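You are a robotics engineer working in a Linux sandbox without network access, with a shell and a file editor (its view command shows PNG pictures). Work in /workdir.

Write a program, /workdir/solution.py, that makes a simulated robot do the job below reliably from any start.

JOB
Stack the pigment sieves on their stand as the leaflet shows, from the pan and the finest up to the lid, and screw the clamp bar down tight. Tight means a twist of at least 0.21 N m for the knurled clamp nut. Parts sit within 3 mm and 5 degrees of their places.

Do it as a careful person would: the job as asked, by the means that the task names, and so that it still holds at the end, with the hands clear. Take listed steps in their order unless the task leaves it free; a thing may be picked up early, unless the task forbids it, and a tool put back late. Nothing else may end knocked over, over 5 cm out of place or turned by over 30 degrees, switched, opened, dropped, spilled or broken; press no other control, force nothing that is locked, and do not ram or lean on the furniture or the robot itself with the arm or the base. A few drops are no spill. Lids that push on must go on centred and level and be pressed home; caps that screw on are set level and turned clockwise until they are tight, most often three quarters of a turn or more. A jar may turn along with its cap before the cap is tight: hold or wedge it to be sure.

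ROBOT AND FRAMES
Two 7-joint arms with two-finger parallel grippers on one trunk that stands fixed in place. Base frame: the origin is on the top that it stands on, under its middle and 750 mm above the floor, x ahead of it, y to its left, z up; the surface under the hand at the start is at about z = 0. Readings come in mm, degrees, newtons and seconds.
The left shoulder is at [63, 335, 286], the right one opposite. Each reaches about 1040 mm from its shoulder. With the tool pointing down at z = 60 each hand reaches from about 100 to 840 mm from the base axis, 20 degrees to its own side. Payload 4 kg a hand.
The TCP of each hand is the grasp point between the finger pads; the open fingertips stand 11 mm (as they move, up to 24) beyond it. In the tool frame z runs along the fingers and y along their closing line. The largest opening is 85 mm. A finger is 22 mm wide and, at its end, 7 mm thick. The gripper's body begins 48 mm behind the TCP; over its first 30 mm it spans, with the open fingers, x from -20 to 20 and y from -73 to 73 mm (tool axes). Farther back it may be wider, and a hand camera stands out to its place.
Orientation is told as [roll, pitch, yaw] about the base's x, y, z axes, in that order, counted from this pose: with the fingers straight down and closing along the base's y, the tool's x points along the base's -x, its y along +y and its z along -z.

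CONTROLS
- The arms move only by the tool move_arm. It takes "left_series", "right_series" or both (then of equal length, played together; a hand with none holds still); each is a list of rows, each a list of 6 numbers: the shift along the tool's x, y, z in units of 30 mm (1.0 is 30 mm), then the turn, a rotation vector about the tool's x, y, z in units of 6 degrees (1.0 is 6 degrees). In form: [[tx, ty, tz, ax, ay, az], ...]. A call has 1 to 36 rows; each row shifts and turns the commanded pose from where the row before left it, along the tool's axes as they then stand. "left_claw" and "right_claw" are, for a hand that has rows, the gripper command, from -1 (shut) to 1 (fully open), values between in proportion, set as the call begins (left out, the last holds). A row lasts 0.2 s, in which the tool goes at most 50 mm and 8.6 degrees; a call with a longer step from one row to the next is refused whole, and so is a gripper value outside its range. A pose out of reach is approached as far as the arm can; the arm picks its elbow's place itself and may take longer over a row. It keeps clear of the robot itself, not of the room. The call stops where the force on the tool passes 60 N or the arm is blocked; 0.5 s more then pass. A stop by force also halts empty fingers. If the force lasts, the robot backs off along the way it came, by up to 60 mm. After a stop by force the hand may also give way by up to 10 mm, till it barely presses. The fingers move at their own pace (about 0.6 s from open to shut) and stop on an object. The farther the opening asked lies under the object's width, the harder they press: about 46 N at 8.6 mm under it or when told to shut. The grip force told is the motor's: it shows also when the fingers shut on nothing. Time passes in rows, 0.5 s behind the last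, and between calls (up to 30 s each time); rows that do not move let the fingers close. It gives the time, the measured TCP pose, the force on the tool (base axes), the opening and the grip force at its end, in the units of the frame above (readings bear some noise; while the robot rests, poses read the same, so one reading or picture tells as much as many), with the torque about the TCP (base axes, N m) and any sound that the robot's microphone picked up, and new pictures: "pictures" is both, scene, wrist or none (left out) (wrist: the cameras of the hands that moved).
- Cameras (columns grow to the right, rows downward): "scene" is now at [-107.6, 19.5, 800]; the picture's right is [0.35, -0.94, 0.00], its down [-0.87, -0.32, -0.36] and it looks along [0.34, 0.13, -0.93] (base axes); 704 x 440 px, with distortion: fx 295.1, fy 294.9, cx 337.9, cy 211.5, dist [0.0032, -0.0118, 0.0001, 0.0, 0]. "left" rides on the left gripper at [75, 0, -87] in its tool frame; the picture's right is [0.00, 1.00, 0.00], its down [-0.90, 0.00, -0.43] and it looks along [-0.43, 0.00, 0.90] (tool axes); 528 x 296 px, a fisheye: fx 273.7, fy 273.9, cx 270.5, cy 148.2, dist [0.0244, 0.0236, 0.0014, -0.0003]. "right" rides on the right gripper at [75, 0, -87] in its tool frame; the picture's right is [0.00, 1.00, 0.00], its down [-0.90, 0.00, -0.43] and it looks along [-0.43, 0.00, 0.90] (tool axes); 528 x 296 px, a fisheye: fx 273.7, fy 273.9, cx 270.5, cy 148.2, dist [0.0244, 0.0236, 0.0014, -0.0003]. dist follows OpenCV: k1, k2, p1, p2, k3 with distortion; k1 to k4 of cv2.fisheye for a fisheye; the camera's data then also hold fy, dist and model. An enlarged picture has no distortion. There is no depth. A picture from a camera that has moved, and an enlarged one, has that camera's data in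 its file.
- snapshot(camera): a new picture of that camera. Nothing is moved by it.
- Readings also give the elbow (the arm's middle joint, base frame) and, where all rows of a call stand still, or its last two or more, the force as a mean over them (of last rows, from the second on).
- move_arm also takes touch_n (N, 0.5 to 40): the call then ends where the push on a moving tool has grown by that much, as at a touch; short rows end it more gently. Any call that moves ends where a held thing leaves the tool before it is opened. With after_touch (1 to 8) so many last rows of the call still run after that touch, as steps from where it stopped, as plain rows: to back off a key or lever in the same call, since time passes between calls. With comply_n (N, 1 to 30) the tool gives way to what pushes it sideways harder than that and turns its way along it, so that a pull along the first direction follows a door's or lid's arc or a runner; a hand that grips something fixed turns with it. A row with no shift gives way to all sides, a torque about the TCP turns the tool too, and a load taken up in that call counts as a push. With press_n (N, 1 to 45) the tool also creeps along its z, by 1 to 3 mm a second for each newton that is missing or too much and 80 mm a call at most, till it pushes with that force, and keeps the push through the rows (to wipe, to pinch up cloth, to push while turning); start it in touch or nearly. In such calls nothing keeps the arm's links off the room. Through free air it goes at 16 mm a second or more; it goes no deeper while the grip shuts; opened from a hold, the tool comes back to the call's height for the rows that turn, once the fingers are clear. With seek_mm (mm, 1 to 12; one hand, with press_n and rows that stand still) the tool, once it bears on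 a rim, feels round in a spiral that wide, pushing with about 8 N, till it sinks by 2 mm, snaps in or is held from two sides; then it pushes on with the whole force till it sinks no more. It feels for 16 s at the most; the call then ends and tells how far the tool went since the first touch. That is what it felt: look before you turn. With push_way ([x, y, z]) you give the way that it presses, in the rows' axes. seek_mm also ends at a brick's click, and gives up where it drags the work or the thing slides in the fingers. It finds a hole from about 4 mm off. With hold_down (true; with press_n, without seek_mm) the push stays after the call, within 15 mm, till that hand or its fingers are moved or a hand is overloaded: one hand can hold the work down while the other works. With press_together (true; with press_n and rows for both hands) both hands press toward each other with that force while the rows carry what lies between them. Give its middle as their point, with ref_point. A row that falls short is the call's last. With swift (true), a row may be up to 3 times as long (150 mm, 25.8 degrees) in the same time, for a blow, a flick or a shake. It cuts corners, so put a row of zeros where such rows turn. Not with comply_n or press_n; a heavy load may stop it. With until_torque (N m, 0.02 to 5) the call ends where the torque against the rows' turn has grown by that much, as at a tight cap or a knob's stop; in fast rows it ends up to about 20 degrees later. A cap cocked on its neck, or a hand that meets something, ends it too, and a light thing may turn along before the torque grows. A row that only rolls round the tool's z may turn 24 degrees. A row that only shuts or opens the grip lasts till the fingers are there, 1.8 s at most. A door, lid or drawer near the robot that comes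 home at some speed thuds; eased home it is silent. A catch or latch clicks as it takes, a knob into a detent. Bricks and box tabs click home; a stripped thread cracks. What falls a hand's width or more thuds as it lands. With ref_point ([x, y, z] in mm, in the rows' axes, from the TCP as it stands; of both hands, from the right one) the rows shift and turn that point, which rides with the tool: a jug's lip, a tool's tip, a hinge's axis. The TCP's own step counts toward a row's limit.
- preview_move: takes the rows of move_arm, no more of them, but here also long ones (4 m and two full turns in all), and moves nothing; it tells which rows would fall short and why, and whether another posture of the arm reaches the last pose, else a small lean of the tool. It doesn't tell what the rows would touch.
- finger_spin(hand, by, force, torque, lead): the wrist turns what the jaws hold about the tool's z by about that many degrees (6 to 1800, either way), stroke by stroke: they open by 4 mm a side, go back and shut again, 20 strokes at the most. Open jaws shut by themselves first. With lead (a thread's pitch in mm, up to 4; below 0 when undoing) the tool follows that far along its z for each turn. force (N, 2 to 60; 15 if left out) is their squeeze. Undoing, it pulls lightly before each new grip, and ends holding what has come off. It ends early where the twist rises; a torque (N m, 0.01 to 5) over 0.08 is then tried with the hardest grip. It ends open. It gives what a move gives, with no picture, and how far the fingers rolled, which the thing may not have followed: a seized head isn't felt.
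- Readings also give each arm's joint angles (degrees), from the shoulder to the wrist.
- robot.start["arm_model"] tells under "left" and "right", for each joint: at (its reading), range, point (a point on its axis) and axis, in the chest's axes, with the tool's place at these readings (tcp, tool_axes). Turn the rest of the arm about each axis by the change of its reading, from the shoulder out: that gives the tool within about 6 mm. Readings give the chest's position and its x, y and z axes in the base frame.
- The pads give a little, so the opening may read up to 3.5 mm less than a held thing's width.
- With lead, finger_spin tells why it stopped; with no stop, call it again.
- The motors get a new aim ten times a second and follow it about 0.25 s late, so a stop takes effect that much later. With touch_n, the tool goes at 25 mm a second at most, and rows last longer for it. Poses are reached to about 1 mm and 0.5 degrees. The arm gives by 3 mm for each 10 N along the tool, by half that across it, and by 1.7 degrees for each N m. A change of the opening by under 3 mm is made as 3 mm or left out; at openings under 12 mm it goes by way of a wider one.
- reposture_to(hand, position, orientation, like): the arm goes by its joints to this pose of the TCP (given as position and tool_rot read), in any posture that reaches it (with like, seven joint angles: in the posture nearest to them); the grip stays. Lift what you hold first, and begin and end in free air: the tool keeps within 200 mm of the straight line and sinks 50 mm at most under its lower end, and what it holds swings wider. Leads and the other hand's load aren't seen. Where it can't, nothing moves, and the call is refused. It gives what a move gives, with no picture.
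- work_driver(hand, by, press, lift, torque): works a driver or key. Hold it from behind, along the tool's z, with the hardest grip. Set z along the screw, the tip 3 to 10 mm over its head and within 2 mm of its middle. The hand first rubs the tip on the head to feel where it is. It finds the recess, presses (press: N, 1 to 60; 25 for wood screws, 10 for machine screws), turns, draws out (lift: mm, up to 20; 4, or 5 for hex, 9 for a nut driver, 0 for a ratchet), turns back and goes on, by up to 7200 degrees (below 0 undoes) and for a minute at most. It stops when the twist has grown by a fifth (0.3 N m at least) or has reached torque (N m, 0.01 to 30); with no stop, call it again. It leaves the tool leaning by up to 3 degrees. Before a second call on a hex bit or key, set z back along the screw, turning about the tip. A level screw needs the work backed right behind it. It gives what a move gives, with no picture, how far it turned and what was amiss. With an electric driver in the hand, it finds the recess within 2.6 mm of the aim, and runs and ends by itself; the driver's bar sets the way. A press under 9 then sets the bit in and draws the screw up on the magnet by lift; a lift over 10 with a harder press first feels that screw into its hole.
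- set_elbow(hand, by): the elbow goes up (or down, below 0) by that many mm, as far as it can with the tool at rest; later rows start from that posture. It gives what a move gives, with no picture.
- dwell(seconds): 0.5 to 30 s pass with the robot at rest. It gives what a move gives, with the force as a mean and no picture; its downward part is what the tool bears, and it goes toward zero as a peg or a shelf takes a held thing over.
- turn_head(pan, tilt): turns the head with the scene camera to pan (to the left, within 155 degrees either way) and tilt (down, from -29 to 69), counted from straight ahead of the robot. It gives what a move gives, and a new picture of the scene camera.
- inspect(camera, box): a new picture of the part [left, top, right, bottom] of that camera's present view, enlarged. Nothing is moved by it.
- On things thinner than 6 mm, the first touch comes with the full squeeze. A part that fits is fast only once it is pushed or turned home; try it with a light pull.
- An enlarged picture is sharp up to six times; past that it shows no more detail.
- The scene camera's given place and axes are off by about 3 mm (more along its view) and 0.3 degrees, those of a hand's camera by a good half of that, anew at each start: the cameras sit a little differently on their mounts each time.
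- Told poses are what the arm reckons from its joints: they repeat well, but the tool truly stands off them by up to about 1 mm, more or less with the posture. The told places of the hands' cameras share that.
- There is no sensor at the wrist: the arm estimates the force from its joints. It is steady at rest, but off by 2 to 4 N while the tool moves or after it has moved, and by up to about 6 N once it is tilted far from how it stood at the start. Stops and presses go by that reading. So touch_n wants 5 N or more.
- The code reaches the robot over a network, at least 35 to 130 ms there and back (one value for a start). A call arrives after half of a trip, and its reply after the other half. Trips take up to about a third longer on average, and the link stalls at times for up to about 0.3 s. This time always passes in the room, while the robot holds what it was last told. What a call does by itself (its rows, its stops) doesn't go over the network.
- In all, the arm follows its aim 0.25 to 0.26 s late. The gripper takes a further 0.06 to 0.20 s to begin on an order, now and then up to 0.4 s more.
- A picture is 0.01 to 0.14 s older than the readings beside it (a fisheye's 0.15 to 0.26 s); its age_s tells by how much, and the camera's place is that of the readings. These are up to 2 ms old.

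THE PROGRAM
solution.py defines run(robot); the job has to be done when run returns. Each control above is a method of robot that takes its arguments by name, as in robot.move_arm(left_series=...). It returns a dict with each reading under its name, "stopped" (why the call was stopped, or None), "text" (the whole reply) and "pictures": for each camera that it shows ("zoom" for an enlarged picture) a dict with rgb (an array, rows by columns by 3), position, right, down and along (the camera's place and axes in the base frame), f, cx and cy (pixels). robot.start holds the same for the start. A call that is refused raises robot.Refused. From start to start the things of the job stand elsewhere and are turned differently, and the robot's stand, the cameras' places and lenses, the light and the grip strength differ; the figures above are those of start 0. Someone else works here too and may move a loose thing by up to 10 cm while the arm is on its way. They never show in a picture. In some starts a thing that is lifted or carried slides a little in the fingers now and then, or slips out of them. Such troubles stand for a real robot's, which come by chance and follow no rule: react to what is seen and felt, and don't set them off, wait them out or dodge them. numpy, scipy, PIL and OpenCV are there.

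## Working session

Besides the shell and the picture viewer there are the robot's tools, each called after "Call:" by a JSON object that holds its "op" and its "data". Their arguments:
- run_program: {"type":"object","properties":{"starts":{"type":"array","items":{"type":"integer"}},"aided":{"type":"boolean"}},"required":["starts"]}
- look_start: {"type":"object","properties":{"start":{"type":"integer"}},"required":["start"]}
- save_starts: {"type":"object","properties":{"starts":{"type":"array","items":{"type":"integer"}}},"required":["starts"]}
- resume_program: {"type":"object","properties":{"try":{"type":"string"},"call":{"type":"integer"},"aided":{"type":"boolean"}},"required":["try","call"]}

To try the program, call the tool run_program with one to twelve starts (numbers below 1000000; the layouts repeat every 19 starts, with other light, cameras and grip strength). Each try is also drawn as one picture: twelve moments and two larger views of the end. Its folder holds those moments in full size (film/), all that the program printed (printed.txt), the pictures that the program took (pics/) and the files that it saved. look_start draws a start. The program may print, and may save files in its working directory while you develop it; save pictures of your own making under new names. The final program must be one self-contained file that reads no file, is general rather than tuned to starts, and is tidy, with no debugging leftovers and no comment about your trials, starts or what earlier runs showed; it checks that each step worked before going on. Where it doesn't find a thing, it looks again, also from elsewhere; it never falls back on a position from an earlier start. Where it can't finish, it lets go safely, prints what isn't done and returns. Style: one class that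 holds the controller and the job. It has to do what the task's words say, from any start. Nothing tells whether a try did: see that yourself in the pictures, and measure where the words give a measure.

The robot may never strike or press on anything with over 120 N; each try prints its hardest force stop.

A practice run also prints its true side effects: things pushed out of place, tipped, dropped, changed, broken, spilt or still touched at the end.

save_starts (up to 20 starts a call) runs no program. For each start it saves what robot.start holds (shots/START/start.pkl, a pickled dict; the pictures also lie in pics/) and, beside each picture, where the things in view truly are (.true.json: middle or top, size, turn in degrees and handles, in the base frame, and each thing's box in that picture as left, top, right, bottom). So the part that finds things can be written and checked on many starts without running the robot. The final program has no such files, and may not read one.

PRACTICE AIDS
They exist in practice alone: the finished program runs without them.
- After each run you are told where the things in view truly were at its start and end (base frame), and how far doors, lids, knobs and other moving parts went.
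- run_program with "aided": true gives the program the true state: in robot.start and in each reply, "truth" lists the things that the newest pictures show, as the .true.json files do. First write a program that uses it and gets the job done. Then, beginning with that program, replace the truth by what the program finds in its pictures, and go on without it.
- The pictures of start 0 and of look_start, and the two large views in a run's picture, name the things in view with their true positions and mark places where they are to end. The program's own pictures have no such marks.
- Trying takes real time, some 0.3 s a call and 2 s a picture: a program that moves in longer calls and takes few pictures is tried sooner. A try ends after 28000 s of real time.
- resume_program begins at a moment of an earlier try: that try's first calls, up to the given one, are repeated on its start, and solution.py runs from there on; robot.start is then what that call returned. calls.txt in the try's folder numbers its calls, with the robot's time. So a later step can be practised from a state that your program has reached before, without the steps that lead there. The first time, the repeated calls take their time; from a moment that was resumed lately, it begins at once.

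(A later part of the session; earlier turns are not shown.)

```bash
cd /workdir && sed -n '/DEV low/,$p' runs/032_start23/trace.txt | grep -v "fit#" | cut -c1-210 | head -120
```

```text
 116.0  DEV low z66
 120.2  send stopped: stopped in row 5 (right hand): the arm was blocked (upper arm on something outside); the commanded pose is now the measured one F [0.2, -2.6, -2.8] (0.0s)
 125.0  send stopped: stopped in row 1 (right hand): the arm was blocked (upper arm on something outside); the commanded pose is now the measured one F [0.2, -2.6, -2.6] (0.0s)
 125.0    move_arm None ['the right upper arm leant on something, up to 108 N', 'hardest press of base, trunk or arm so far: 108 N', 'stops so far: 2']
 126.2  check_hold DROPPED (0.0s)
 126.2  > place round1
 126.2  > hunt clamp bar
 126.2     route none (0.0s)
 126.2    travel FAILED to [ 510. -430.  390.] r [ 536.9 -476.   184.6] lean 87 tw -51 gap 39.9 J [-64, 70, -30, 146, -137, 89, 132] (0.0s)
 126.2      move_arm None ['right hand out of reach, approached as far as the arm can: row 1 (row 1: joint 4 at its end (1 is at the shoulder); short by 39.0 mm and 0.0 degrees)', 'the right upper arm leant on 
 127.1    move short of [ 536.9 -476.   340. ] r [ 536.9 -476.   184.6] lean 87 tw -51 gap 39.9 J [-64, 70, -30, 146, -137, 89, 132] (0.0s)
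 129.0    send stopped: stopped in row 1 (right hand): the arm was blocked (upper arm on something outside); the commanded pose is now the measured one F [-4.0, 1.4, 6.5] (0.0s)
 130.6     send stopped: stopped in row 1 (right hand): the arm was blocked (upper arm on something outside); the commanded pose is now the measured one F [-0.7, -2.6, -1.7] (0.0s)
 130.6    move short of [ 510. -430.  390.] r [ 543.3 -460.6  193.6] lean 87 tw -50 gap 39.9 J [-64, 70, -34, 146, -140, 87, 137] (0.0s)
 130.6    DEV reposture
 130.6    from [-63.9, 70.3, -33.8, 145.8, -139.7, 86.8, 136.6]
 130.6    to [-63.9, 70.3, -33.8, 145.8, -139.7, 86.7, 136.4] [543.3, -460.3, 193.1]
 132.2    route none (0.0s)
 132.2   travel FAILED to [ 618.4 -479.6  250. ] r [ 543.3 -460.3  193.1] lean 87 tw -50 gap 39.9 J [-64, 70, -34, 146, -140, 87, 136] (0.0s)
 134.4   identify clamp  None (24.0s)
 134.4    route none (0.0s)
 134.4   travel FAILED to [465.5 -78.7 250. ] r [ 543.3 -460.3  193.1] lean 87 tw -50 gap 39.9 J [-64, 70, -34, 146, -140, 87, 136] (0.0s)
 134.4    route none (0.0s)
 134.4   travel FAILED to [225.5 -79.  250. ] r [ 543.3 -460.3  193.1] lean 87 tw -50 gap 39.9 J [-64, 70, -34, 146, -140, 87, 136] (0.0s)
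 134.4      move_arm None ['the right upper arm leant on something, up to 166 N', 'hardest press of base, trunk or arm so far: 310 N', 'stops so far: 6']
 184.6   travel l [464.7 180.5 249.7] lean 0 tw -9 gap 85.0 J [27, 20, 9, 93, -3, 67, 13] (0.0s)
 184.6   identify clamp  [381, 56, 33, 5] (9.8s)
 184.6  > pick clamp bar
 184.6      move_arm None ['the right upper arm leant on something, up to 101 N', 'hardest press of base, trunk or arm so far: 310 N', 'stops so far: 6']
 198.9      move_arm None ['the right upper arm leant on something, up to 89 N', 'hardest press of base, trunk or arm so far: 310 N', 'stops so far: 6']
 200.3   travel l [372.1  52.8 151.4] lean 22 tw -60 gap 39.9 J [19, 20, -13, 122, -27, 26, 82] (0.1s)
 200.3    move_arm None ['the right upper arm leant on something, up to 85 N', 'hardest press of base, trunk or arm so far: 310 N', 'stops so far: 6']
 202.1   identify clamp  None (7.9s)
 202.1  > hunt clamp bar
 202.1      move_arm None ['the right upper arm leant on something, up to 83 N', 'hardest press of base, trunk or arm so far: 310 N', 'stops so far: 6']
 212.5     send stopped: stopped in row 2 (right hand): the arm was blocked (upper arm on something outside); the commanded pose is now the measured one F [-0.7, 1.1, 0.1] (0.0s)
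 212.5    move short of [225.1 181.  250. ] l [361.3  61.3 213.1] lean 20 tw -54 gap 84.7 J [22, 11, -9, 118, -21, 39, 69] (0.0s)
 212.5   travel FAILED to [225.1 181.  250. ] l [361.3  61.3 213.1] lean 20 tw -54 gap 84.7 J [22, 11, -9, 118, -21, 39, 69] (0.1s)
 213.8      send stopped: stopped in row 2 (right hand): the arm was blocked (upper arm on something outside); the commanded pose is now the measured one F [-0.7, 0.3, -1.1] (0.0s)
 213.8     move short of [361.3  61.3 250. ] l [361.   61.8 248.7] lean 21 tw -54 gap 84.7 J [22, 8, -9, 114, -19, 46, 67] (0.0s)
 213.8    travel FAILED to [510. 430. 390.] l [361.   61.8 248.7] lean 21 tw -54 gap 84.7 J [22, 8, -9, 114, -19, 46, 67] (0.2s)
 215.0     send stopped: stopped in row 3 (right hand): the arm was blocked (upper arm on something outside); the commanded pose is now the measured one F [0.2, 0.3, -0.9] (0.0s)
 215.0    move short of [361.   61.8 340. ] l [361.1  61.6 289.9] lean 21 tw -54 gap 84.7 J [22, 5, -9, 109, -18, 53, 64] (0.0s)
 218.3    send stopped: stopped in row 5 (right hand): the arm was blocked (upper arm on something outside); the commanded pose is now the measured one F [1.0, 0.4, -0.1] (0.0s)
 219.4     send stopped: stopped in row 3 (right hand): the arm was blocked (upper arm on something outside); the commanded pose is now the measured one F [-0.4, 0.1, -0.3] (0.0s)
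 219.4    move short of [510. 430. 390.] l [374.9  96.9 299.5] lean 19 tw -51 gap 84.7 J [19, 4, -7, 107, -17, 58, 60] (0.0s)
 219.4    route none (0.0s)
 219.4   travel FAILED to [ 465.9 -328.7  250. ] r [ 544.  -459.9  194.5] lean 87 tw -50 gap 39.9 J [-64, 70, -34, 146, -140, 87, 136] (0.0s)
 219.4    route none (0.0s)
 219.4   travel FAILED to [ 225.9 -329.   250. ] r [ 544.  -459.9  194.5] lean 87 tw -50 gap 39.9 J [-64, 70, -34, 146, -140, 87, 136] (0.0s)
 219.4      move_arm None ['the right upper arm leant on something, up to 58 N', 'hardest press of base, trunk or arm so far: 310 N', 'stops so far: 11']
 222.7   travel l [464.  431.7 250. ] lean 0 tw -14 gap 84.7 J [-1, 18, 18, 97, -6, 66, 20] (0.0s)
 222.7   identify clamp  None (7.0s)
 222.7      move_arm None ['the right upper arm leant on something, up to 11 N', 'hardest press of base, trunk or arm so far: 310 N', 'stops so far: 11']
 231.9   travel l [225.  430.1 250.8] lean 0 tw -0 gap 84.7 J [-4, -14, 21, 129, 6, 65, -7] (0.0s)
 231.9   identify clamp  None (14.0s)
 231.9       move_arm None ['the right upper arm leant on something, up to 13 N', 'hardest press of base, trunk or arm so far: 310 N', 'stops so far: 11']
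 248.6    travel l [510.7 429.6 389.1] lean 0 tw -12 gap 84.7 J [0, 21, 20, 66, -7, 94, 18] (0.0s)
 249.7   identify pan [358, -86, 27, 0]; blue 4 [187, 298, 26, 21]; green  [300, -190, 25, 0]; yellow [458, 48, 25, 0]; orange [296, -304, 24, 2]; red 18 [302, 207, 25, 0]; lid [190, 210, 19, 19]; clamp  [638, 
 249.7  > pick clamp bar
 249.7    route none (0.0s)
 249.7   travel FAILED to [ 637.9 -477.5  128. ] r [ 543.9 -460.2  194.4] lean 87 tw -50 gap 39.9 J [-64, 70, -34, 146, -140, 87, 136] (0.0s)
 249.7    route none (0.0s)
 249.7   travel FAILED to [ 637.9 -477.5  128. ] r [ 543.9 -460.2  194.4] lean 87 tw -50 gap 39.9 J [-64, 70, -34, 146, -140, 87, 136] (0.0s)
 249.7    route none (0.0s)
 249.7   travel FAILED to [ 641.5 -500.8  127.6] r [ 543.9 -460.2  194.4] lean 87 tw -50 gap 39.9 J [-64, 70, -34, 146, -140, 87, 136] (0.0s)
 249.7    route none (0.0s)
 249.7   travel FAILED to [ 634.2 -454.3  127.6] r [ 543.9 -460.2  194.4] lean 87 tw -50 gap 39.9 J [-64, 70, -34, 146, -140, 87, 136] (0.0s)
 249.7    route none (0.0s)
 249.7   travel FAILED to [ 643.9 -515.9  124.3] r [ 543.9 -460.2  194.4] lean 87 tw -50 gap 39.9 J [-64, 70, -34, 146, -140, 87, 136] (0.0s)
 249.7    route none (0.0s)
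 249.7   travel FAILED to [ 631.8 -439.2  124.3] r [ 543.9 -460.2  194.4] lean 87 tw -50 gap 39.9 J [-64, 70, -34, 146, -140, 87, 136] (0.0s)
 249.7    route none (0.0s)
 249.7   travel FAILED to [ 634.2 -454.3  127.6] r [ 543.9 -460.2  194.4] lean 87 tw -50 gap 39.9 J [-64, 70, -34, 146, -140, 87, 136] (0.0s)
 249.7  > pick clamp bar
 249.7    route none (0.0s)
 249.7   travel FAILED to [ 641.5 -500.8  127.6] r [ 543.9 -460.2  194.4] lean 87 tw -50 gap 39.9 J [-64, 70, -34, 146, -140, 87, 136] (0.0s)
 249.7    route none (0.0s)
 249.7   travel FAILED to [ 631.8 -439.2  124.3] r [ 543.9 -460.2  194.4] lean 87 tw -50 gap 39.9 J [-64, 70, -34, 146, -140, 87, 136] (0.0s)
 249.7    route none (0.0s)
 249.7   travel FAILED to [ 629.6 -424.7  118.6] r [ 543.9 -460.2  194.4] lean 87 tw -50 gap 39.9 J [-64, 70, -34, 146, -140, 87, 136] (0.0s)
 249.7    route none (0.0s)
 249.7   travel FAILED to [ 643.9 -515.9  124.3] r [ 543.9 -460.2  194.4] lean 87 tw -50 gap 39.9 J [-64, 70, -34, 146, -140, 87, 136] (0.0s)
 249.7    route none (0.0s)
 249.7   travel FAILED to [ 629.6 -424.7  118.6] r [ 543.9 -460.2  194.4] lean 87 tw -50 gap 39.9 J [-64, 70, -34, 146, -140, 87, 136] (0.0s)
 249.7    route none (0.0s)
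 249.7   travel FAILED to [ 627.4 -411.   110.7] r [ 543.9 -460.2  194.4] lean 87 tw -50 gap 39.9 J [-64, 70, -34, 146, -140, 87, 136] (0.0s)
 249.7    route none (0.0s)
 249.7   travel FAILED to [ 627.4 -411.   110.7] r [ 543.9 -460.2  194.4] lean 87 tw -50 gap 39.9 J [-64, 70, -34, 146, -140, 87, 136] (0.0s)
 249.7    route none (0.0s)
 249.7   travel FAILED to [ 625.1 -396.1   99.3] r [ 543.9 -460.2  194.4] lean 87 tw -50 gap 39.9 J [-64, 70, -34, 146, -140, 87, 136] (0.0s)
 249.7    route none (0.0s)
 249.7   travel FAILED to [ 625.1 -396.1   99.3] r [ 543.9 -460.2  194.4] lean 87 tw -50 gap 39.9 J [-64, 70, -34, 146, -140, 87, 136] (0.0s)
 249.7  > pick clamp bar
 249.7    route none (0.0s)
 249.7   travel FAILED to [ 617.8 -349.7  110.7] r [ 543.9 -460.2  194.4] lean 87 tw -50 gap 39.9 J [-64, 70, -34, 146, -140, 87, 136] (0.0s)
 249.7    route none (0.0s)
 249.7   travel FAILED to [ 617.8 -349.7  110.7] r [ 543.9 -460.2  194.4] lean 87 tw -50 gap 39.9 J [-64, 70, -34, 146, -140, 87, 136] (0.0s)
 249.7    route none (0.0s)
 249.7   travel FAILED to [ 618.1 -351.7   99.3] r [ 543.9 -460.2  194.4] lean 87 tw -50 gap 39.9 J [-64, 70, -34, 146, -140, 87, 136] (0.0s)
 249.7    route none (0.0s)
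 249.7   travel FAILED to [ 618.1 -351.7   99.3] r [ 543.9 -460.2  194.4] lean 87 tw -50 gap 39.9 J [-64, 70, -34, 146, -140, 87, 136] (0.0s)
 249.7    route none (0.0s)
 249.7   travel FAILED to [ 634.7 -457.4   99.3] r [ 543.9 -460.2  194.4] lean 87 tw -50 gap 39.9 J [-64, 70, -34, 146, -140, 87, 136] (0.0s)
 249.7    route none (0.0s)
 249.7   travel FAILED to [ 614.2 -327.1   92. ] r [ 543.9 -460.2  194.4] lean 87 tw -50 gap 39.9 J [-64, 70, -34, 146, -140, 87, 136] (0.0s)
 249.7    route none (0.0s)
 249.7   travel FAILED to [ 634.7 -457.4   99.3] r [ 543.9 -460.2  194.4] lean 87 tw -50 gap 39.9 J [-64, 70, -34, 146, -140, 87, 136] (0.0s)
 249.7  > pick clamp bar
 249.7      move_arm None ['hardest press of base, trunk or arm so far: 310 N', 'stops so far: 11']
 282.8      move_arm None ['hardest press of base, trunk or arm so far: 310 N', 'stops so far: 11']
 286.3   travel l [ 615.4 -319.3   83.3] lean 55 tw -43 gap 40.2 J [26, 73, -31, 55, -35, 22, 84] (0.1s)
 286.3     move_arm None ['hardest press of base, trunk or arm so far: 310 N', 'stops so far: 11']
 288.3     move_arm None ['hardest press of base, trunk or arm so far: 310 N', 'stops so far: 11']
 289.7     move_arm None ['hardest press of base, trunk or arm so far: 310 N', 'stops so far: 11']
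 292.3   feel left [-0.1  0.4 -0.2] l [ 620.8 -402.1   26.6] lean 55 tw -37 gap 40.2 J [38, 86, -23, 28, -33, 31, 72] (0.0s)
 292.3    move_arm None ['hardest press of base, trunk or arm so far: 310 N', 'stops so far: 11']
 293.5     move_arm None ['hardest press of base, trunk or arm so far: 310 N', 'stops so far: 11']
 295.9   check_hold held [28.4 -0.7 74.4] pitch -55.6 meas True (0.1s)
 295.9  > set_down
```

```bash
cd /workdir; cat dev/cfg.json; wc -l src/*.py; cat src/a_head.py; cat dev/edge.py; cat dev/mk.sh
```

```text
{"hook":"edge.py","n":3}
   97 src/a_head.py
  282 src/b_geom.py
  269 src/c_vision.py
  819 src/d_robot.py
 1467 total
"""Stack the pigment sieves on their stand and screw the clamp bar down.

Lengths are in mm and angles in degrees. A pose is a 4 x 4 matrix in the base frame. A shape is
a tuple of tubes and boxes, and a body is a pair of a shape and a pose. The same shapes serve to
find things by their edges in the pictures and to keep the hands clear of them.
"""
from collections import namedtuple
from contextlib import suppress
from functools import lru_cache
from types import SimpleNamespace

import cv2
import numpy as np
from scipy.ndimage import map_coordinates, maximum_filter
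from scipy.optimize import least_squares
from scipy.spatial.transform import Rotation

# ------------------------------------------------------------------------------------ shapes

Solid = namedtuple("Solid", "round a b low high x y")
Fit = namedtuple("Fit", "score pose")


def tube(outer, inner, low, high, x=0.0, y=0.0):
    return Solid(True, outer, inner, low, high, x, y)


def box(half_x, half_y, low, high, x=0.0, y=0.0):
    return Solid(False, half_x, half_y, low, high, x, y)


POST_X = 60.0
SIEVE = (tube(27, 24.4, -7.6, 14), tube(24.2, 0, -12, -7.6))
PAN = (tube(27, 24.5, -9.5, 16), tube(24.2, 0, -14, -9.3))
LID = (tube(11.8, 0, -2.5, 10.4), tube(27, 0, -4.8, -2.5), tube(24, 0, -9.7, -4.8))
BAR = (box(75.7, 11.8, -5.8, 6), tube(4.55, 0, -5.8, 6, -POST_X), tube(4.55, 0, -5.8, 6, POST_X))
NUT = (tube(13.8, 4.2, -3, 7), tube(8, 4.2, -7, -3))
STUDS = (tube(4, 0, 184, 208, -POST_X), tube(4, 0, 184, 208, POST_X))
STAND = (tube(31.2, 24.9, 25, 31), tube(6.5, 0, 25, 184, -POST_X), tube(6.5, 0, 25, 184, POST_X), *STUDS)
PLATE = (box(85, 55, 11, 25),)
BOARD = (box(360, 150, 0, 11),)
LEAFLET = (box(210, 96, 0, 2), box(210, 1, 2, 265, 0, -93))
LEAFLET_LEAN = np.array([[1, 0, 0, 0], [0, 1, 0.577, 0], [0, 0, 1, 0], [0, 0, 0, 1]])
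TABLE = (box(2000, 2000, -100, 0),)
CLUTTER = (box(2000, 2000, -100, 45),)

# The edge evidence that a part in plain view gives at the least.
FULL_EVIDENCE = {PAN: 85, SIEVE: 50, LID: 95, BAR: 155, NUT: 42}

# A tint is a hue, how far the hue may be off, and the least and most saturation.
STEEL = (0, 180, 0.0, 0.28)
BRASS = (39, 11, 0.5, 1.0)
SIEVE_TINTS = {"blue 45": (227, 20, 0.3, 1.0), "green 63": (118, 35, 0.22, 1.0),
               "yellow 90": (46, 12, 0.47, 1.0), "orange 125": (20, 10, 0.5, 1.0),
               "red 180": (1, 11, 0.4, 1.0)}


def make_parts():
    """The parts in the leaflet's order.

    Each has its height, the place of its middle on the stand, how far above that place it first
    meets the stand, and a grip for when it is upright and one for when it is overturned. A grip is
    the width between the fingers and how deep they reach down the sides.
    """
    def part(name, shape, tint, height, seat, entry, *grips):
        return SimpleNamespace(name=name, shape=shape, tint=tint, height=height, seat=seat,
                               entry=entry, grips=grips, width=grips[0][0], depth=grips[0][1],
                               opening=85, pose=None, seated=False, needs_turning=shape is NUT,
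                               may_be_toppled=False, fell_at=None, looks=(), false_finds=[], misses=0,
                               steps=0, stand_checked=False, failed_hand=None)

    return ([part("pan", PAN, STEEL, 32, shift(z=40.8), 6, (54, 14), (54, 17))]
            + [part(f"{name} um sieve", SIEVE, tint, 28, shift(z=64.7 + 21.9 * level), 6, (54, 13), (54, 17))
               for level, (name, tint) in enumerate(SIEVE_TINTS.items())]
            + [part("lid", LID, STEEL, 22, shift(z=171.3), 6, (24, 10), (54, 15)),
               part("clamp bar", BAR, STEEL, 12, shift(z=190), 26, (24, 8.5))]
            + [part(f"{name} clamp nut", NUT, BRASS, 14, shift(x=x, z=210), 7, (28, 9), (28, 11))
               for name, x in (("first", -POST_X), ("second", POST_X))])


def tip_of(gap):
    """How far the fingertips stand beyond the TCP at this opening."""
    return np.sqrt(57.15 ** 2 - (gap / 2 - 5.1) ** 2) - 32.2


def finger_shape(gap):
    half, tip = round(gap) / 2, tip_of(round(gap))
    spread = (64 - 0.78 * half) / 2
    return tuple(solid for side in (-1, 1) for solid in (
        box(11, 3.75, tip - 38, tip, y=side * (half + 3.75)),
        box(11, 7.25, tip - 50, tip - 8, y=side * (half + 7.25)),
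        box(14, spread, -92, tip - 40, y=side * (half + 2 + spread))))


WRIST_SHAPE = (box(20, 43, -100, -45), tube(37.5, 0, -190, -100), tube(48, 0, -350, -190),
               box(12.5, 17, -117, -80, x=-42.5), box(31, 13, -112, -80, x=67),
               box(21, 46, -160, -138, x=58))
# dev hook: lets the bar fall with its narrow side down, several times; nothing is stacked
import random
rng=random.Random(int(abs(robot.start['left_position'][0])*10))
def work():
    j.take_bearings();bar=j.parts[7]
    for n in range(cfg.get('n',3)+1):
        log('> place round%d'%n)
        for _ in range(16):
            if j.load and j.held_square(): break
            if j.load: j.set_down()
            elif bar.pose is None: j.hunt(bar)
            else: j.pick(bar)
        else: raise RuntimeError('bar not recovered')
        if n==cfg.get('n',3): break
        s=SIDES[j.hand];spot=j.stand[:3,3]*(0,1,0)*0+(rng.uniform(570,600),(470+rng.uniform(0,20))*s,0)
        up=shift(*spot)@shift(z=200)@turn(z=90*s+180)@DOWN
        if not j.travel(up): log('DEV nogo');continue
        bar_y=j.tool()[:3,1]
        tilted=shift(*spot)@shift(z=200)@turn(y=-88)@turn(z=90*s+180)@DOWN
        ps=[up]+[shift(*spot)@shift(z=200)@turn(y=-a)@turn(z=90*s+180)@DOWN for a in np.linspace(7,88,12)]
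        j.send(rows_through([j.tool()]+ps)+[[0.]*6]);log('DEV tilted',j.joints())
        j.send(rows_through([shift(z=-z)@j.tool() for z in np.linspace(0,150,50)]),touch_n=8)
        j.send(rows_through([j.tool(),shift(z=4)@j.tool()])+[[0.]*6]);log('DEV low z%.0f'%j.tool()[2,3])
        j.grip(34);j.send([[0,0,-1,0,0,0]]*2+[[0.]*6]);j.send(rows_through([shift(z=z)@j.tool() for z in np.linspace(0,150,6)])+[[0.]*6])
        here=j.tool();j.send(rows_through([shift(*here[:3,3])@turn(y=-a)@turn(z=90*s+180)@DOWN for a in np.linspace(88,0,13)])+[[0.]*6],0)
        j.check_hold();bar.fell_at=np.array([spot[0]+20,spot[1],20])
    j.set_down()
j.work=work
#!/bin/sh
cd /workdir && python3 dev/build.py && cp dev/core.py solution.py && cat >> solution.py <<'X'
import sys;sys.path.insert(0,'/workdir/dev')
import importlib.util as _u;_s=_u.spec_from_file_location('devtrace','/workdir/dev/trace.py');_m=_u.module_from_spec(_s);_s.loader.exec_module(_m)
run=_m.install(globals())
X
```

```bash
cd /workdir; sed -n 1,420p src/d_robot.py
```

```text
# ------------------------------------------------------------------------- controller and job

SIDES = {"left": 1, "right": -1}
HOVER = 100.0
LIFT = 60.0
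OVER_POSTS = 295.0
GLIMPSED, SEEN, CLEARLY_SEEN = 0.32, 0.42, 0.52
FLAT_SLACK = (20, 20, 0.5, 0.1, 0.1, 10)
LOOSE_SLACK = (8, 8, 4, 8, 8, 8)
STACK_SLACK = (2, 2, 1, 0.15, 0.15, 0.3)
STUD_SLACK = (2, 2, 0.2, 0.05, 0.05, 0.1)
NEAR, FAR = (520, 300), (760, 460)
PITCHES = (0, *(sign * size for size in (12, 20, 28, 36, 45, 50, 55, 70, 90, 110) for sign in (-1, 1)))
ELBOW_UP = [-10, 20, 0, 70, 0, 90, 10]
NUDGES = [(0, 0), *(turn(z=angle)[:2, 0] * 1.4 for angle in (0, 180, 120, 300, 240, 60))]
PROVEN_TWIST = 0.42
MOST_KNOCKS = 4


class SieveStacker:
    """Finds the parts, stacks them on the stand one by one and screws the nuts down."""

    def __init__(self, robot):
        self.robot = robot
        self.state = robot.start
        self.parts = make_parts()
        self.stand = self.board = self.leaflet = None
        self.hand = None
        self.load = None
        self.parked = set()
        self.refused = []
        self.knocks = 0
        chest = np.array(robot.start["chest position"])
        self.shoulders = {hand: chest + (61, 335 * side, 0) for hand, side in SIDES.items()}
        self.cameras = {name: SimpleNamespace(lens=picture, correction=np.eye(4), grey=None)
                        for name, picture in robot.start["pictures"].items()}
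        self.mounts = {hand: inverse(self.tool(hand)) @ camera_pose(self.cameras[hand].lens)
                       for hand in SIDES}

    # ---- readings and plain moves

    def tool(self, hand=None):
        hand = hand or self.hand
        pose = shift(*self.state[f"{hand}_position"])
        angles = self.state[f"{hand}_tool_rot"]
        pose[:3, :3] = Rotation.from_euler("xyz", angles, degrees=True).as_matrix()
        return pose @ DOWN

    def gap(self):
        return self.state[f"{self.hand}_finger_gap"]

    def joints(self):
        return self.state[f"{self.hand}_joint angles"]

    def wound_up(self, most):
        """Whether the working arm's elbow has swung farther than this, or its wrist has flipped."""
        return abs(self.joints()[2]) > most or abs(self.joints()[4]) > 100

    def send(self, rows, gap=None, **options):
        """Plays rows on the working hand and tells whether they ran to their end."""
        if gap is not None:
            options[f"{self.hand}_claw"] = float(gap / 42.5 - 1)
        for first in range(0, len(rows), 36):
            options[f"{self.hand}_series"] = rows[first:first + 36]
            self.state = self.robot.move_arm(**options)
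            if self.state["stopped"]:
                self.knocks += any(word in self.state["stopped"] for word in ("limit", "blocked"))
                return False
        return True

    def grip(self, gap):
        self.send([[0.0] * 6], gap)

    def unroll(self):
        """Rolls the working wrist back to the middle of its range."""
        self.send([[0, 0, 0, 0, 0, -SIDES[self.hand] * self.joints()[6] / 108]] * 18 + [[0.0] * 6])

    def move(self, goal, stride=40.0, gap=None):
        """Goes straight to the goal, comes to rest and tells whether it arrived."""
        rows = rows_through(way(self.shoulders[self.hand], self.tool(), goal, stride))
        ran = self.send(rows + [[0.0] * 6], gap)
        return ran and np.linalg.norm((self.tool() - goal)[:3, 3]) < 6

    def feel(self, goal, force=8.0):
        """Creeps toward the goal till it touches something."""
        self.send(rows_through(way(self.shoulders[self.hand], self.tool(), goal, 2.0)), touch_n=force)

    def look(self, camera, points):
        """An enlarged view that takes in these points as far as the camera sees them."""
        data = self.cameras[camera]
        lens = data.lens
        pose = self.tool(camera) @ self.mounts[camera] if camera in SIDES else camera_pose(lens)
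        local = apply(inverse(pose), points)
        aside = np.linalg.norm(local[:, :2], axis=1, keepdims=True) + 1e-9
        angle = np.minimum(np.arctan2(aside, local[:, 2:]), 1.4)
        radius = angle if lens.get("model") == "fisheye" else np.tan(angle)
        pixels = (lens["cx"], lens["cy"]) + lens["f"] * radius * local[:, :2] / aside
        size = np.array(np.shape(lens["rgb"])[1::-1])
        low = np.clip(pixels.min(0), 0, size - 40)
        high = np.clip(pixels.max(0), low + 40, size)
        reply = self.robot.inspect(camera=camera, box=[int(edge) for edge in (*low, *high)])
        return make_view(reply["pictures"]["zoom"], data.correction, data.grey)

    def look_at(self, part, poses, margin):
        """The working hand's view of a part in these poses, with a margin round it."""
        corners = np.vstack([apply(pose, creases(part.shape, 6.0)[:, :3]) for pose in poses])
        spread = margin * np.vstack([np.eye(3), -np.eye(3)])
        return self.look(self.hand, (corners[:, None] + spread).reshape(-1, 3))

    # ---- the scene as it is known

    def column(self):
        return STAND + stacked(self.parts), self.stand

    def fixtures(self):
        return [self.column(), (PLATE, self.stand), (LEAFLET, self.leaflet)]

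    def loose_bodies(self, but=None):
        return [(part.shape, part.pose) for part in self.parts
                if part.pose is not None and not part.seated and part is not but]

    def obstacles(self, but=None):
        return self.fixtures() + [(BOARD, self.board), (TABLE, np.eye(4))] + self.loose_bodies(but)

    def fingers(self):
        return finger_shape(self.gap()), self.tool()

    def hand_bodies(self):
        return [self.fingers()] + ([(self.load.part.shape, self.tool() @ self.load.held)] if self.load else [])

    def rested(self, part, pose, view):
        """A fitted pose, moved along the line of sight till it can rest on the board or table."""
        corners = apply(pose, creases(part.shape, 6.0)[:, :3])
        outside = (np.abs(apply(inverse(self.board), corners)[:, :2]) - (360, 150)).max(1)
        ground = BOARD[0].high * (outside < -5)
        rise = ground.max() + part.height / 2 - pose[2, 3]
        if tilt_of(pose) < 12 and abs(rise) < 7 and (outside.max() < -5 or outside.min() > 5):
            pose = shift(z=pose[2, 3]) @ levelled(pose)
        else:
            rise = max(0.0, (ground - corners[:, 2]).max())
        ray = view.eye - pose[:3, 3]
        return shift(*(ray * rise / ray[2])) @ pose

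    # ---- planning and travel

    def ranked(self, options, gap, retreats, obstacles, room=14.0, allowed=lambda pose: True):
        """The best of these (cost, hand, tool pose) that are in reach and free along the retreats."""
        points = skin(finger_shape(gap) + WRIST_SHAPE)
        rated = []
        for cost, hand, pose in sorted(options, key=lambda option: option[0]):
            if len(rated) >= 4 and cost > sorted(entry[0] for entry in rated)[3]:
                break
            poses = retreats(pose)
            if (not all(self.feasible(hand, retreat) for retreat in poses)
                    or self.was_refused(hand, pose) or not allowed(pose)):
                continue
            free = clearances(points, poses, obstacles)
            if free.min() > 1.0:
                rated.append((cost + 0.3 * np.square(np.maximum(room - free, 0)).sum(), hand, pose))
        return [(hand, pose) for _, hand, pose in sorted(rated, key=lambda entry: entry[0])]

    def feasible(self, hand, pose):
        """Whether an arm reaches this pose without swinging out beyond the bench, toward the walls."""
        shoulder = self.shoulders[hand]
        aside = (apply(pose, WRIST) - self.stand[:3, 3]) @ self.board[:3, 0]
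        return (in_reach(shoulder, pose) and abs(aside) < 690
                and abs(twist_of(shoulder, pose)) < min(140, 150 - tilt_of(pose @ DOWN)))

    def was_refused(self, hand, pose):
        """Whether this hand has already failed at much the same pose."""
        return any(hand == by and np.linalg.norm(apply(pose, WRIST) - apply(other, WRIST)) < 35
                   and pose[:3, 0] @ other[:3, 0] > 0.9 for by, other in self.refused)

    def strain(self, hand, pose):
        """What speaks against a tool pose for this arm."""
        shoulder = self.shoulders[hand]
        ahead, aside, _ = apply(pose, WRIST)
        across = max(0.0, -SIDES[hand] * aside)
        return (12 * (twist_of(shoulder, pose) / 90) ** 2 + 6 * (tilt_of(pose @ DOWN) / 30) ** 2
                + 0.15 * across + max(0.0, across + 80 - ahead) + 10 * (not in_reach(shoulder, pose, 25)))

    def route(self, goal, gap):
        """Waypoints to the goal on the lowest way that keeps the hand and its load clear."""
        start, shoulder = self.tool(), self.shoulders[self.hand]
        carried = apply(self.load.held, skin(self.load.part.shape)) if self.load else np.empty((0, 3))
        obstacles = [(STAND, self.stand), (LEAFLET, self.leaflet), (CLUTTER, np.eye(4)), self.column(),
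                     *(body for body in self.loose_bodies() if body[1][2, 3] > CLUTTER[0].high)]

        def free(here, there):
            widest = max(gap, self.gap()) if np.allclose(here, start, atol=1e-3) else gap
            points = np.vstack([skin(finger_shape(widest) + WRIST_SHAPE), carried])
            poses = way(shoulder, here, there, 20.0, 10.0)
            if not all(in_reach(shoulder, pose, -3) for pose in poses[1:]):
                return False
            if np.allclose(here[:2], there[:2], atol=1e-6):
                return there[2, 3] > here[2, 3] or clearances(points, poses, obstacles[:2]).min() > 1
            return clearances(points, poses, obstacles).min() > 16

        for height in (0, 130, 170, 210, 250, 280, 310, 350, 400):
            for shares in ((0, 1), (0.35, 1), (0, 0.65), (0.35, 0.65)):
                over = [shift(z=max(0, height - pose[2, 3])) @ pose
                        for pose in between(shoulder, start, goal, shares)]
                legs = [(here, there) for here, there in zip([start] + over, over + [goal])
                        if not np.allclose(here, there, atol=1e-3)]
                if all(free(*leg) for leg in legs):
                    return [there for _, there in legs]
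        return None

    def travel(self, goal, gap=None, onward=()):
        """Takes the working hand to the goal, provided that it can go on from there as given."""
        stops = self.route(goal, gap or self.gap())
        if stops is None:
            return False
        poses = [self.tool()]
        for stop in (*stops, *onward):
            poses += way(self.shoulders[self.hand], poses[-1], stop, 90.0, 25.0)[1:]
        preview = self.robot.preview_move(**{f"{self.hand}_series": rows_through(poses)[:36]})
        if "fall short" in preview["text"]:
            return False
        self.parked.discard(self.hand)
        return all(self.move(stop, 28.0 if stop is goal else 42.0, gap) for stop in stops)

    def park(self, hand):
        """Takes a hand up and aside, out of the other's way and the head's view, with its elbow up."""
        self.hand = hand
        if hand in self.parked:
            return
        goal = shift(510, 430 * SIDES[hand], 390) @ turn(z=180) @ DOWN
        if self.stand is None or not self.travel(goal):
            self.move(shift(z=max(0, 340 - self.tool()[2, 3])) @ self.tool())
            self.unroll()
            self.move(goal)
        self.parked.add(hand)
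        if self.wound_up(40):
            with suppress(self.robot.Refused):
                self.state = self.robot.reposture_to(hand=hand, position=self.state[f"{hand}_position"],
                                                     orientation=self.state[f"{hand}_tool_rot"], like=ELBOW_UP)

    def use(self, hand):
        """Makes a hand the working one, with the other out of its way and its own arm not wound up."""
        self.park("left" if hand == "right" else "right")
        self.hand = hand
        if self.wound_up(85):
            self.park(hand)

    def go_to_best(self, choices, approach, gap=None):
        """Travels to the approach pose of the first choice that works, and gives that choice."""
        for hand, pose in choices[:12]:
            if self.was_refused(hand, pose):
                continue
            self.use(hand)
            if self.travel(approach(pose), gap, [pose]):
                return pose
            if self.load and not self.gripping(self.load.part):
                return None
            self.refused.append((hand, pose))
            if self.state["stopped"]:
                return None
        return None

    # ---- finding things

    def head_view(self, pan=0, tilt=60):
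        self.park("right")
        self.park("left")
        self.state = self.robot.turn_head(pan=pan, tilt=tilt)
        self.cameras["scene"].lens = self.state["pictures"]["scene"]

    def find_fixtures(self):
        """Finds the stand, the board under it and the leaflet in the head's view."""
        spots = [shift(x, y) for x in range(240, 730, 120) for y in range(-360, 361, 120)]
        for pan, tilt in ((0, 60), (25, 55), (-25, 55)):
            self.head_view(pan, tilt)
            view = self.look("scene", [(x, y, z) for x in (60, 800) for y in (-600, 600) for z in (0, 280)])
            stand = search(view, STAND + PLATE, [spot @ turn(z=angle) for spot in spots
                                                 for angle in range(0, 180, 6)], 62, FLAT_SLACK, pace=3.5)
            board = search(view, BOARD, [stand.pose], 45, FLAT_SLACK, pace=3.5)
            disregard(view, (BOARD, board.pose))
            leaflet = search(view, LEAFLET, [stand.pose @ turn(z=side) @ shift(y=320) @ turn(z=angle)
                                             @ LEAFLET_LEAN for side in range(0, 360, 15)
                                             for angle in range(-30, 31, 2)], 66, FLAT_SLACK, pace=5, tries=8)
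            if min(stand.score, board.score, leaflet.score) > 0.4:
                self.stand, self.board, self.leaflet = levelled(stand.pose), levelled(board.pose), leaflet.pose
                self.cameras["scene"].grey = board_grey(view, self.board)
                return
        raise RuntimeError("the stand, its board and the leaflet were not found")

    def gauge_stand(self, hand):
        """Looks at the stand with a hand turned three ways, to learn its place and how the camera sits."""
        self.use(hand)
        shoulder, camera = self.shoulders[hand], self.cameras[hand]
        toward = (shoulder - self.stand[:3, 3]) * (1, 1, 0)
        spot = (self.stand[:3, 3] + (0, 0, OVER_POSTS if self.load else 270)
                + toward * max(0.0, 1 - 620 / np.linalg.norm(toward)))
        sightings = []
        for twist in (-80, 80, 0):
            arrived = self.travel(shift(*spot) @ turn(z=heading(toward) + twist) @ DOWN,
                                  None if self.load else 85)
            if self.load:
                self.check_hold()
            if not arrived:
                continue
            view = self.look(hand, apply(self.stand, creases(STAND + PLATE, 6.0)[:, :3] * (1.3, 1.3, 1.05)))
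            rough = search(view, self.column()[0] + PLATE, [self.stand], 20, (8, 8, 5, 0.3, 0.3, 2),
                           self.hand_bodies(), 3.0)
            fit = refine(view, (STAND, rough.pose), (3, 3, 3, 0.3, 0.3, 0.5),
                         [*self.hand_bodies(), (stacked(self.parts), rough.pose)])
            if fit.score > SEEN:
                sightings.append((view.pose, fit.pose))
                camera.grey = board_grey(view, self.board) if camera.grey is None else camera.grey
        if len(sightings) >= 2:
            correction, self.stand = calibrate(sightings)
            camera.correction = camera.correction @ correction
        return len(sightings) >= 2

    def take_bearings(self):
        """Finds the fixtures and the parts with the head, and sets their places right with the hands."""
        self.find_fixtures()
        self.survey()
        rough = self.stand
        for hand in SIDES:
            if not self.gauge_stand(hand):
                raise RuntimeError(f"the {hand} hand's camera did not find the stand")
        mend = self.stand @ inverse(rough)
        self.board, self.leaflet = mend @ self.board, mend @ self.leaflet
        for part in self.parts:
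            part.pose = None if part.pose is None else mend @ part.pose

    def find_stand_again(self, part):
        """Finds the stand afresh, since it may have moved while this part was on its way."""
        hand, part.stand_checked, self.refused = self.hand, True, []
        self.head_view()
        view = self.look("scene", level_patch(self.stand[:3, 3] + (0, 0, 130), 240))
        fit = search(view, self.column()[0] + PLATE, [self.stand @ turn(z=angle) for angle in range(-60, 61, 5)],
                     125, FLAT_SLACK, [(LEAFLET, self.leaflet)], 3.5)
        if fit.score > SEEN and np.abs(levelled(fit.pose) @ shift(POST_X) - self.stand @ shift(POST_X)).max() > 8:
            self.stand = levelled(fit.pose)
        self.gauge_stand(hand)

    def likely_spots(self, view, area):
        """Where a view may show a part within this area of the board, each with the height under it."""
        middle = lift(view, np.array([view.rgb.shape[1::-1]]) / 2, 20.0)[0]
        spots = busy_spots(view, middle)
        near = np.all(np.abs(apply(inverse(self.board), spots)[:, :2]) < area, axis=1)
        spots = spots[near & ~hidden(spots, view.eye, (LEAFLET, self.leaflet), 8.0)
                      & (np.hypot(*(spots - self.stand[:3, 3])[:, :2].T) > 40)]
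        return [np.array([*spot[:2], 25 if distance_to((PLATE, self.stand), spot) < 0 else 7])
                for spot in spots]

    def perches(self, part):
        """The places on the stand where a dropped part may have come to rest."""
        top = max(solid.high for solid in self.column()[0] if solid.x == 0)
        spots = [(0, 0, top - 5), (-POST_X, 0, 200), (POST_X, 0, 200)]
        return list(apply(self.stand, spots)) * part.may_be_toppled

    def identify(self, views, parts, screens=(), area=NEAR):
        """Gives each of these parts the pose at which it fits best, if it is in one of the views."""
        screens = [*self.fixtures(), *screens]
        found = []
        for view in views:
            spots, fits = self.likely_spots(view, area), {}
            for part in parts:
                for spot in spots + self.perches(part):
                    if tint_share(view, level_patch(spot + (0, 0, 13), 30), part.tint) < 0.05:
                        continue
                    key = part.shape, part.tint, part.may_be_toppled, tuple(spot)
                    if key not in fits:
                        poses = resting_poses(part.shape, spot, part.may_be_toppled)
                        score, pose = fit_part(view, part, poses, 24, LOOSE_SLACK, screens, 3)
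                        share = evidence(view, (part.shape, pose), screens) / FULL_EVIDENCE[part.shape]
                        fits[key] = Fit(score * min(1.0, share), pose)
                    score, pose = fits[key]
                    on_stand = np.hypot(*(pose - self.stand)[:2, 3]) < 40
                    if score > SEEN and part.may_be_toppled >= on_stand and not self.sunk_in_fixture(pose):
                        doubt = 0.15 * (part.shape is NUT) + 0.12 * (tilt_of(pose) > 60) + 0.2 * on_stand
                        found.append((score - doubt, part, self.rested(part, pose, view)))
        for part in parts:
            part.pose = None
        for _, part, pose in sorted(found, key=lambda entry: -entry[0]):
            taken = any(overlap((part.shape, pose), body) for body in self.loose_bodies())
            if part.pose is None and not taken and not ruled_out(part, pose):
                part.pose = pose

    def sunk_in_fixture(self, pose):
        """Whether a part's middle would lie in a fixture, other than round one of the studs."""
        return any(distance_to((tuple(solid for solid in shape if solid not in STUDS), place), pose[:3, 3]) < 2
                   for shape, place in self.fixtures())

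    def survey(self, area=NEAR):
        """Looks with the head's camera for the parts whose places are not known."""
        self.head_view()
        middles = [(x, y) for x in ((-190, 190) if area is NEAR else (-440, 0, 440))
                   for y in ((0,) if area is NEAR else (-220, 220))]
        views = [self.look("scene", apply(self.board, [(x + dx, y + dy, z) for dx in (-285, 285)
                                                       for dy, z in ((-230, 20), (230, 20), (0, 230))]))
                 for x, y in middles]
        self.identify(views, [part for part in self.parts if part.pose is None], area=area)

    def look_around(self, part, place):
        """Looks for a part all round a place, with the working hand's camera."""
        view = self.look(self.hand, level_patch(place, 150))
        self.identify([view], [part], [self.fingers()], FAR)
        return part.pose is not None

    def look_down(self, part, place):
        """Takes a hand over a place and looks for a part there."""
        options = [(hand, shift(*place) @ turn(z=yaw) @ turn(y=lean) @ DOWN @ shift(z=-230))
                   for yaw in range(0, 360, 30) for lean in (-25, 0, 25) for hand in SIDES]
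        choices = self.ranked([(self.strain(*option), *option) for option in options], 85,
                              lambda pose: [pose], self.obstacles(), 30)
        return self.go_to_best(choices, lambda pose: pose, 85) is not None and self.look_around(part, place)

    def looks_for(self, part):
        """Looks for a part where it fell, then with the head, then from above, pausing after each look."""
        fell_at, part.fell_at = part.fell_at, None
        if fell_at is not None:
            yield self.look_down(part, fell_at)
        places = apply(self.board, [(x, y, 20) for x in (-130, 130, -380, 380) for y in (-120, 120)])
```

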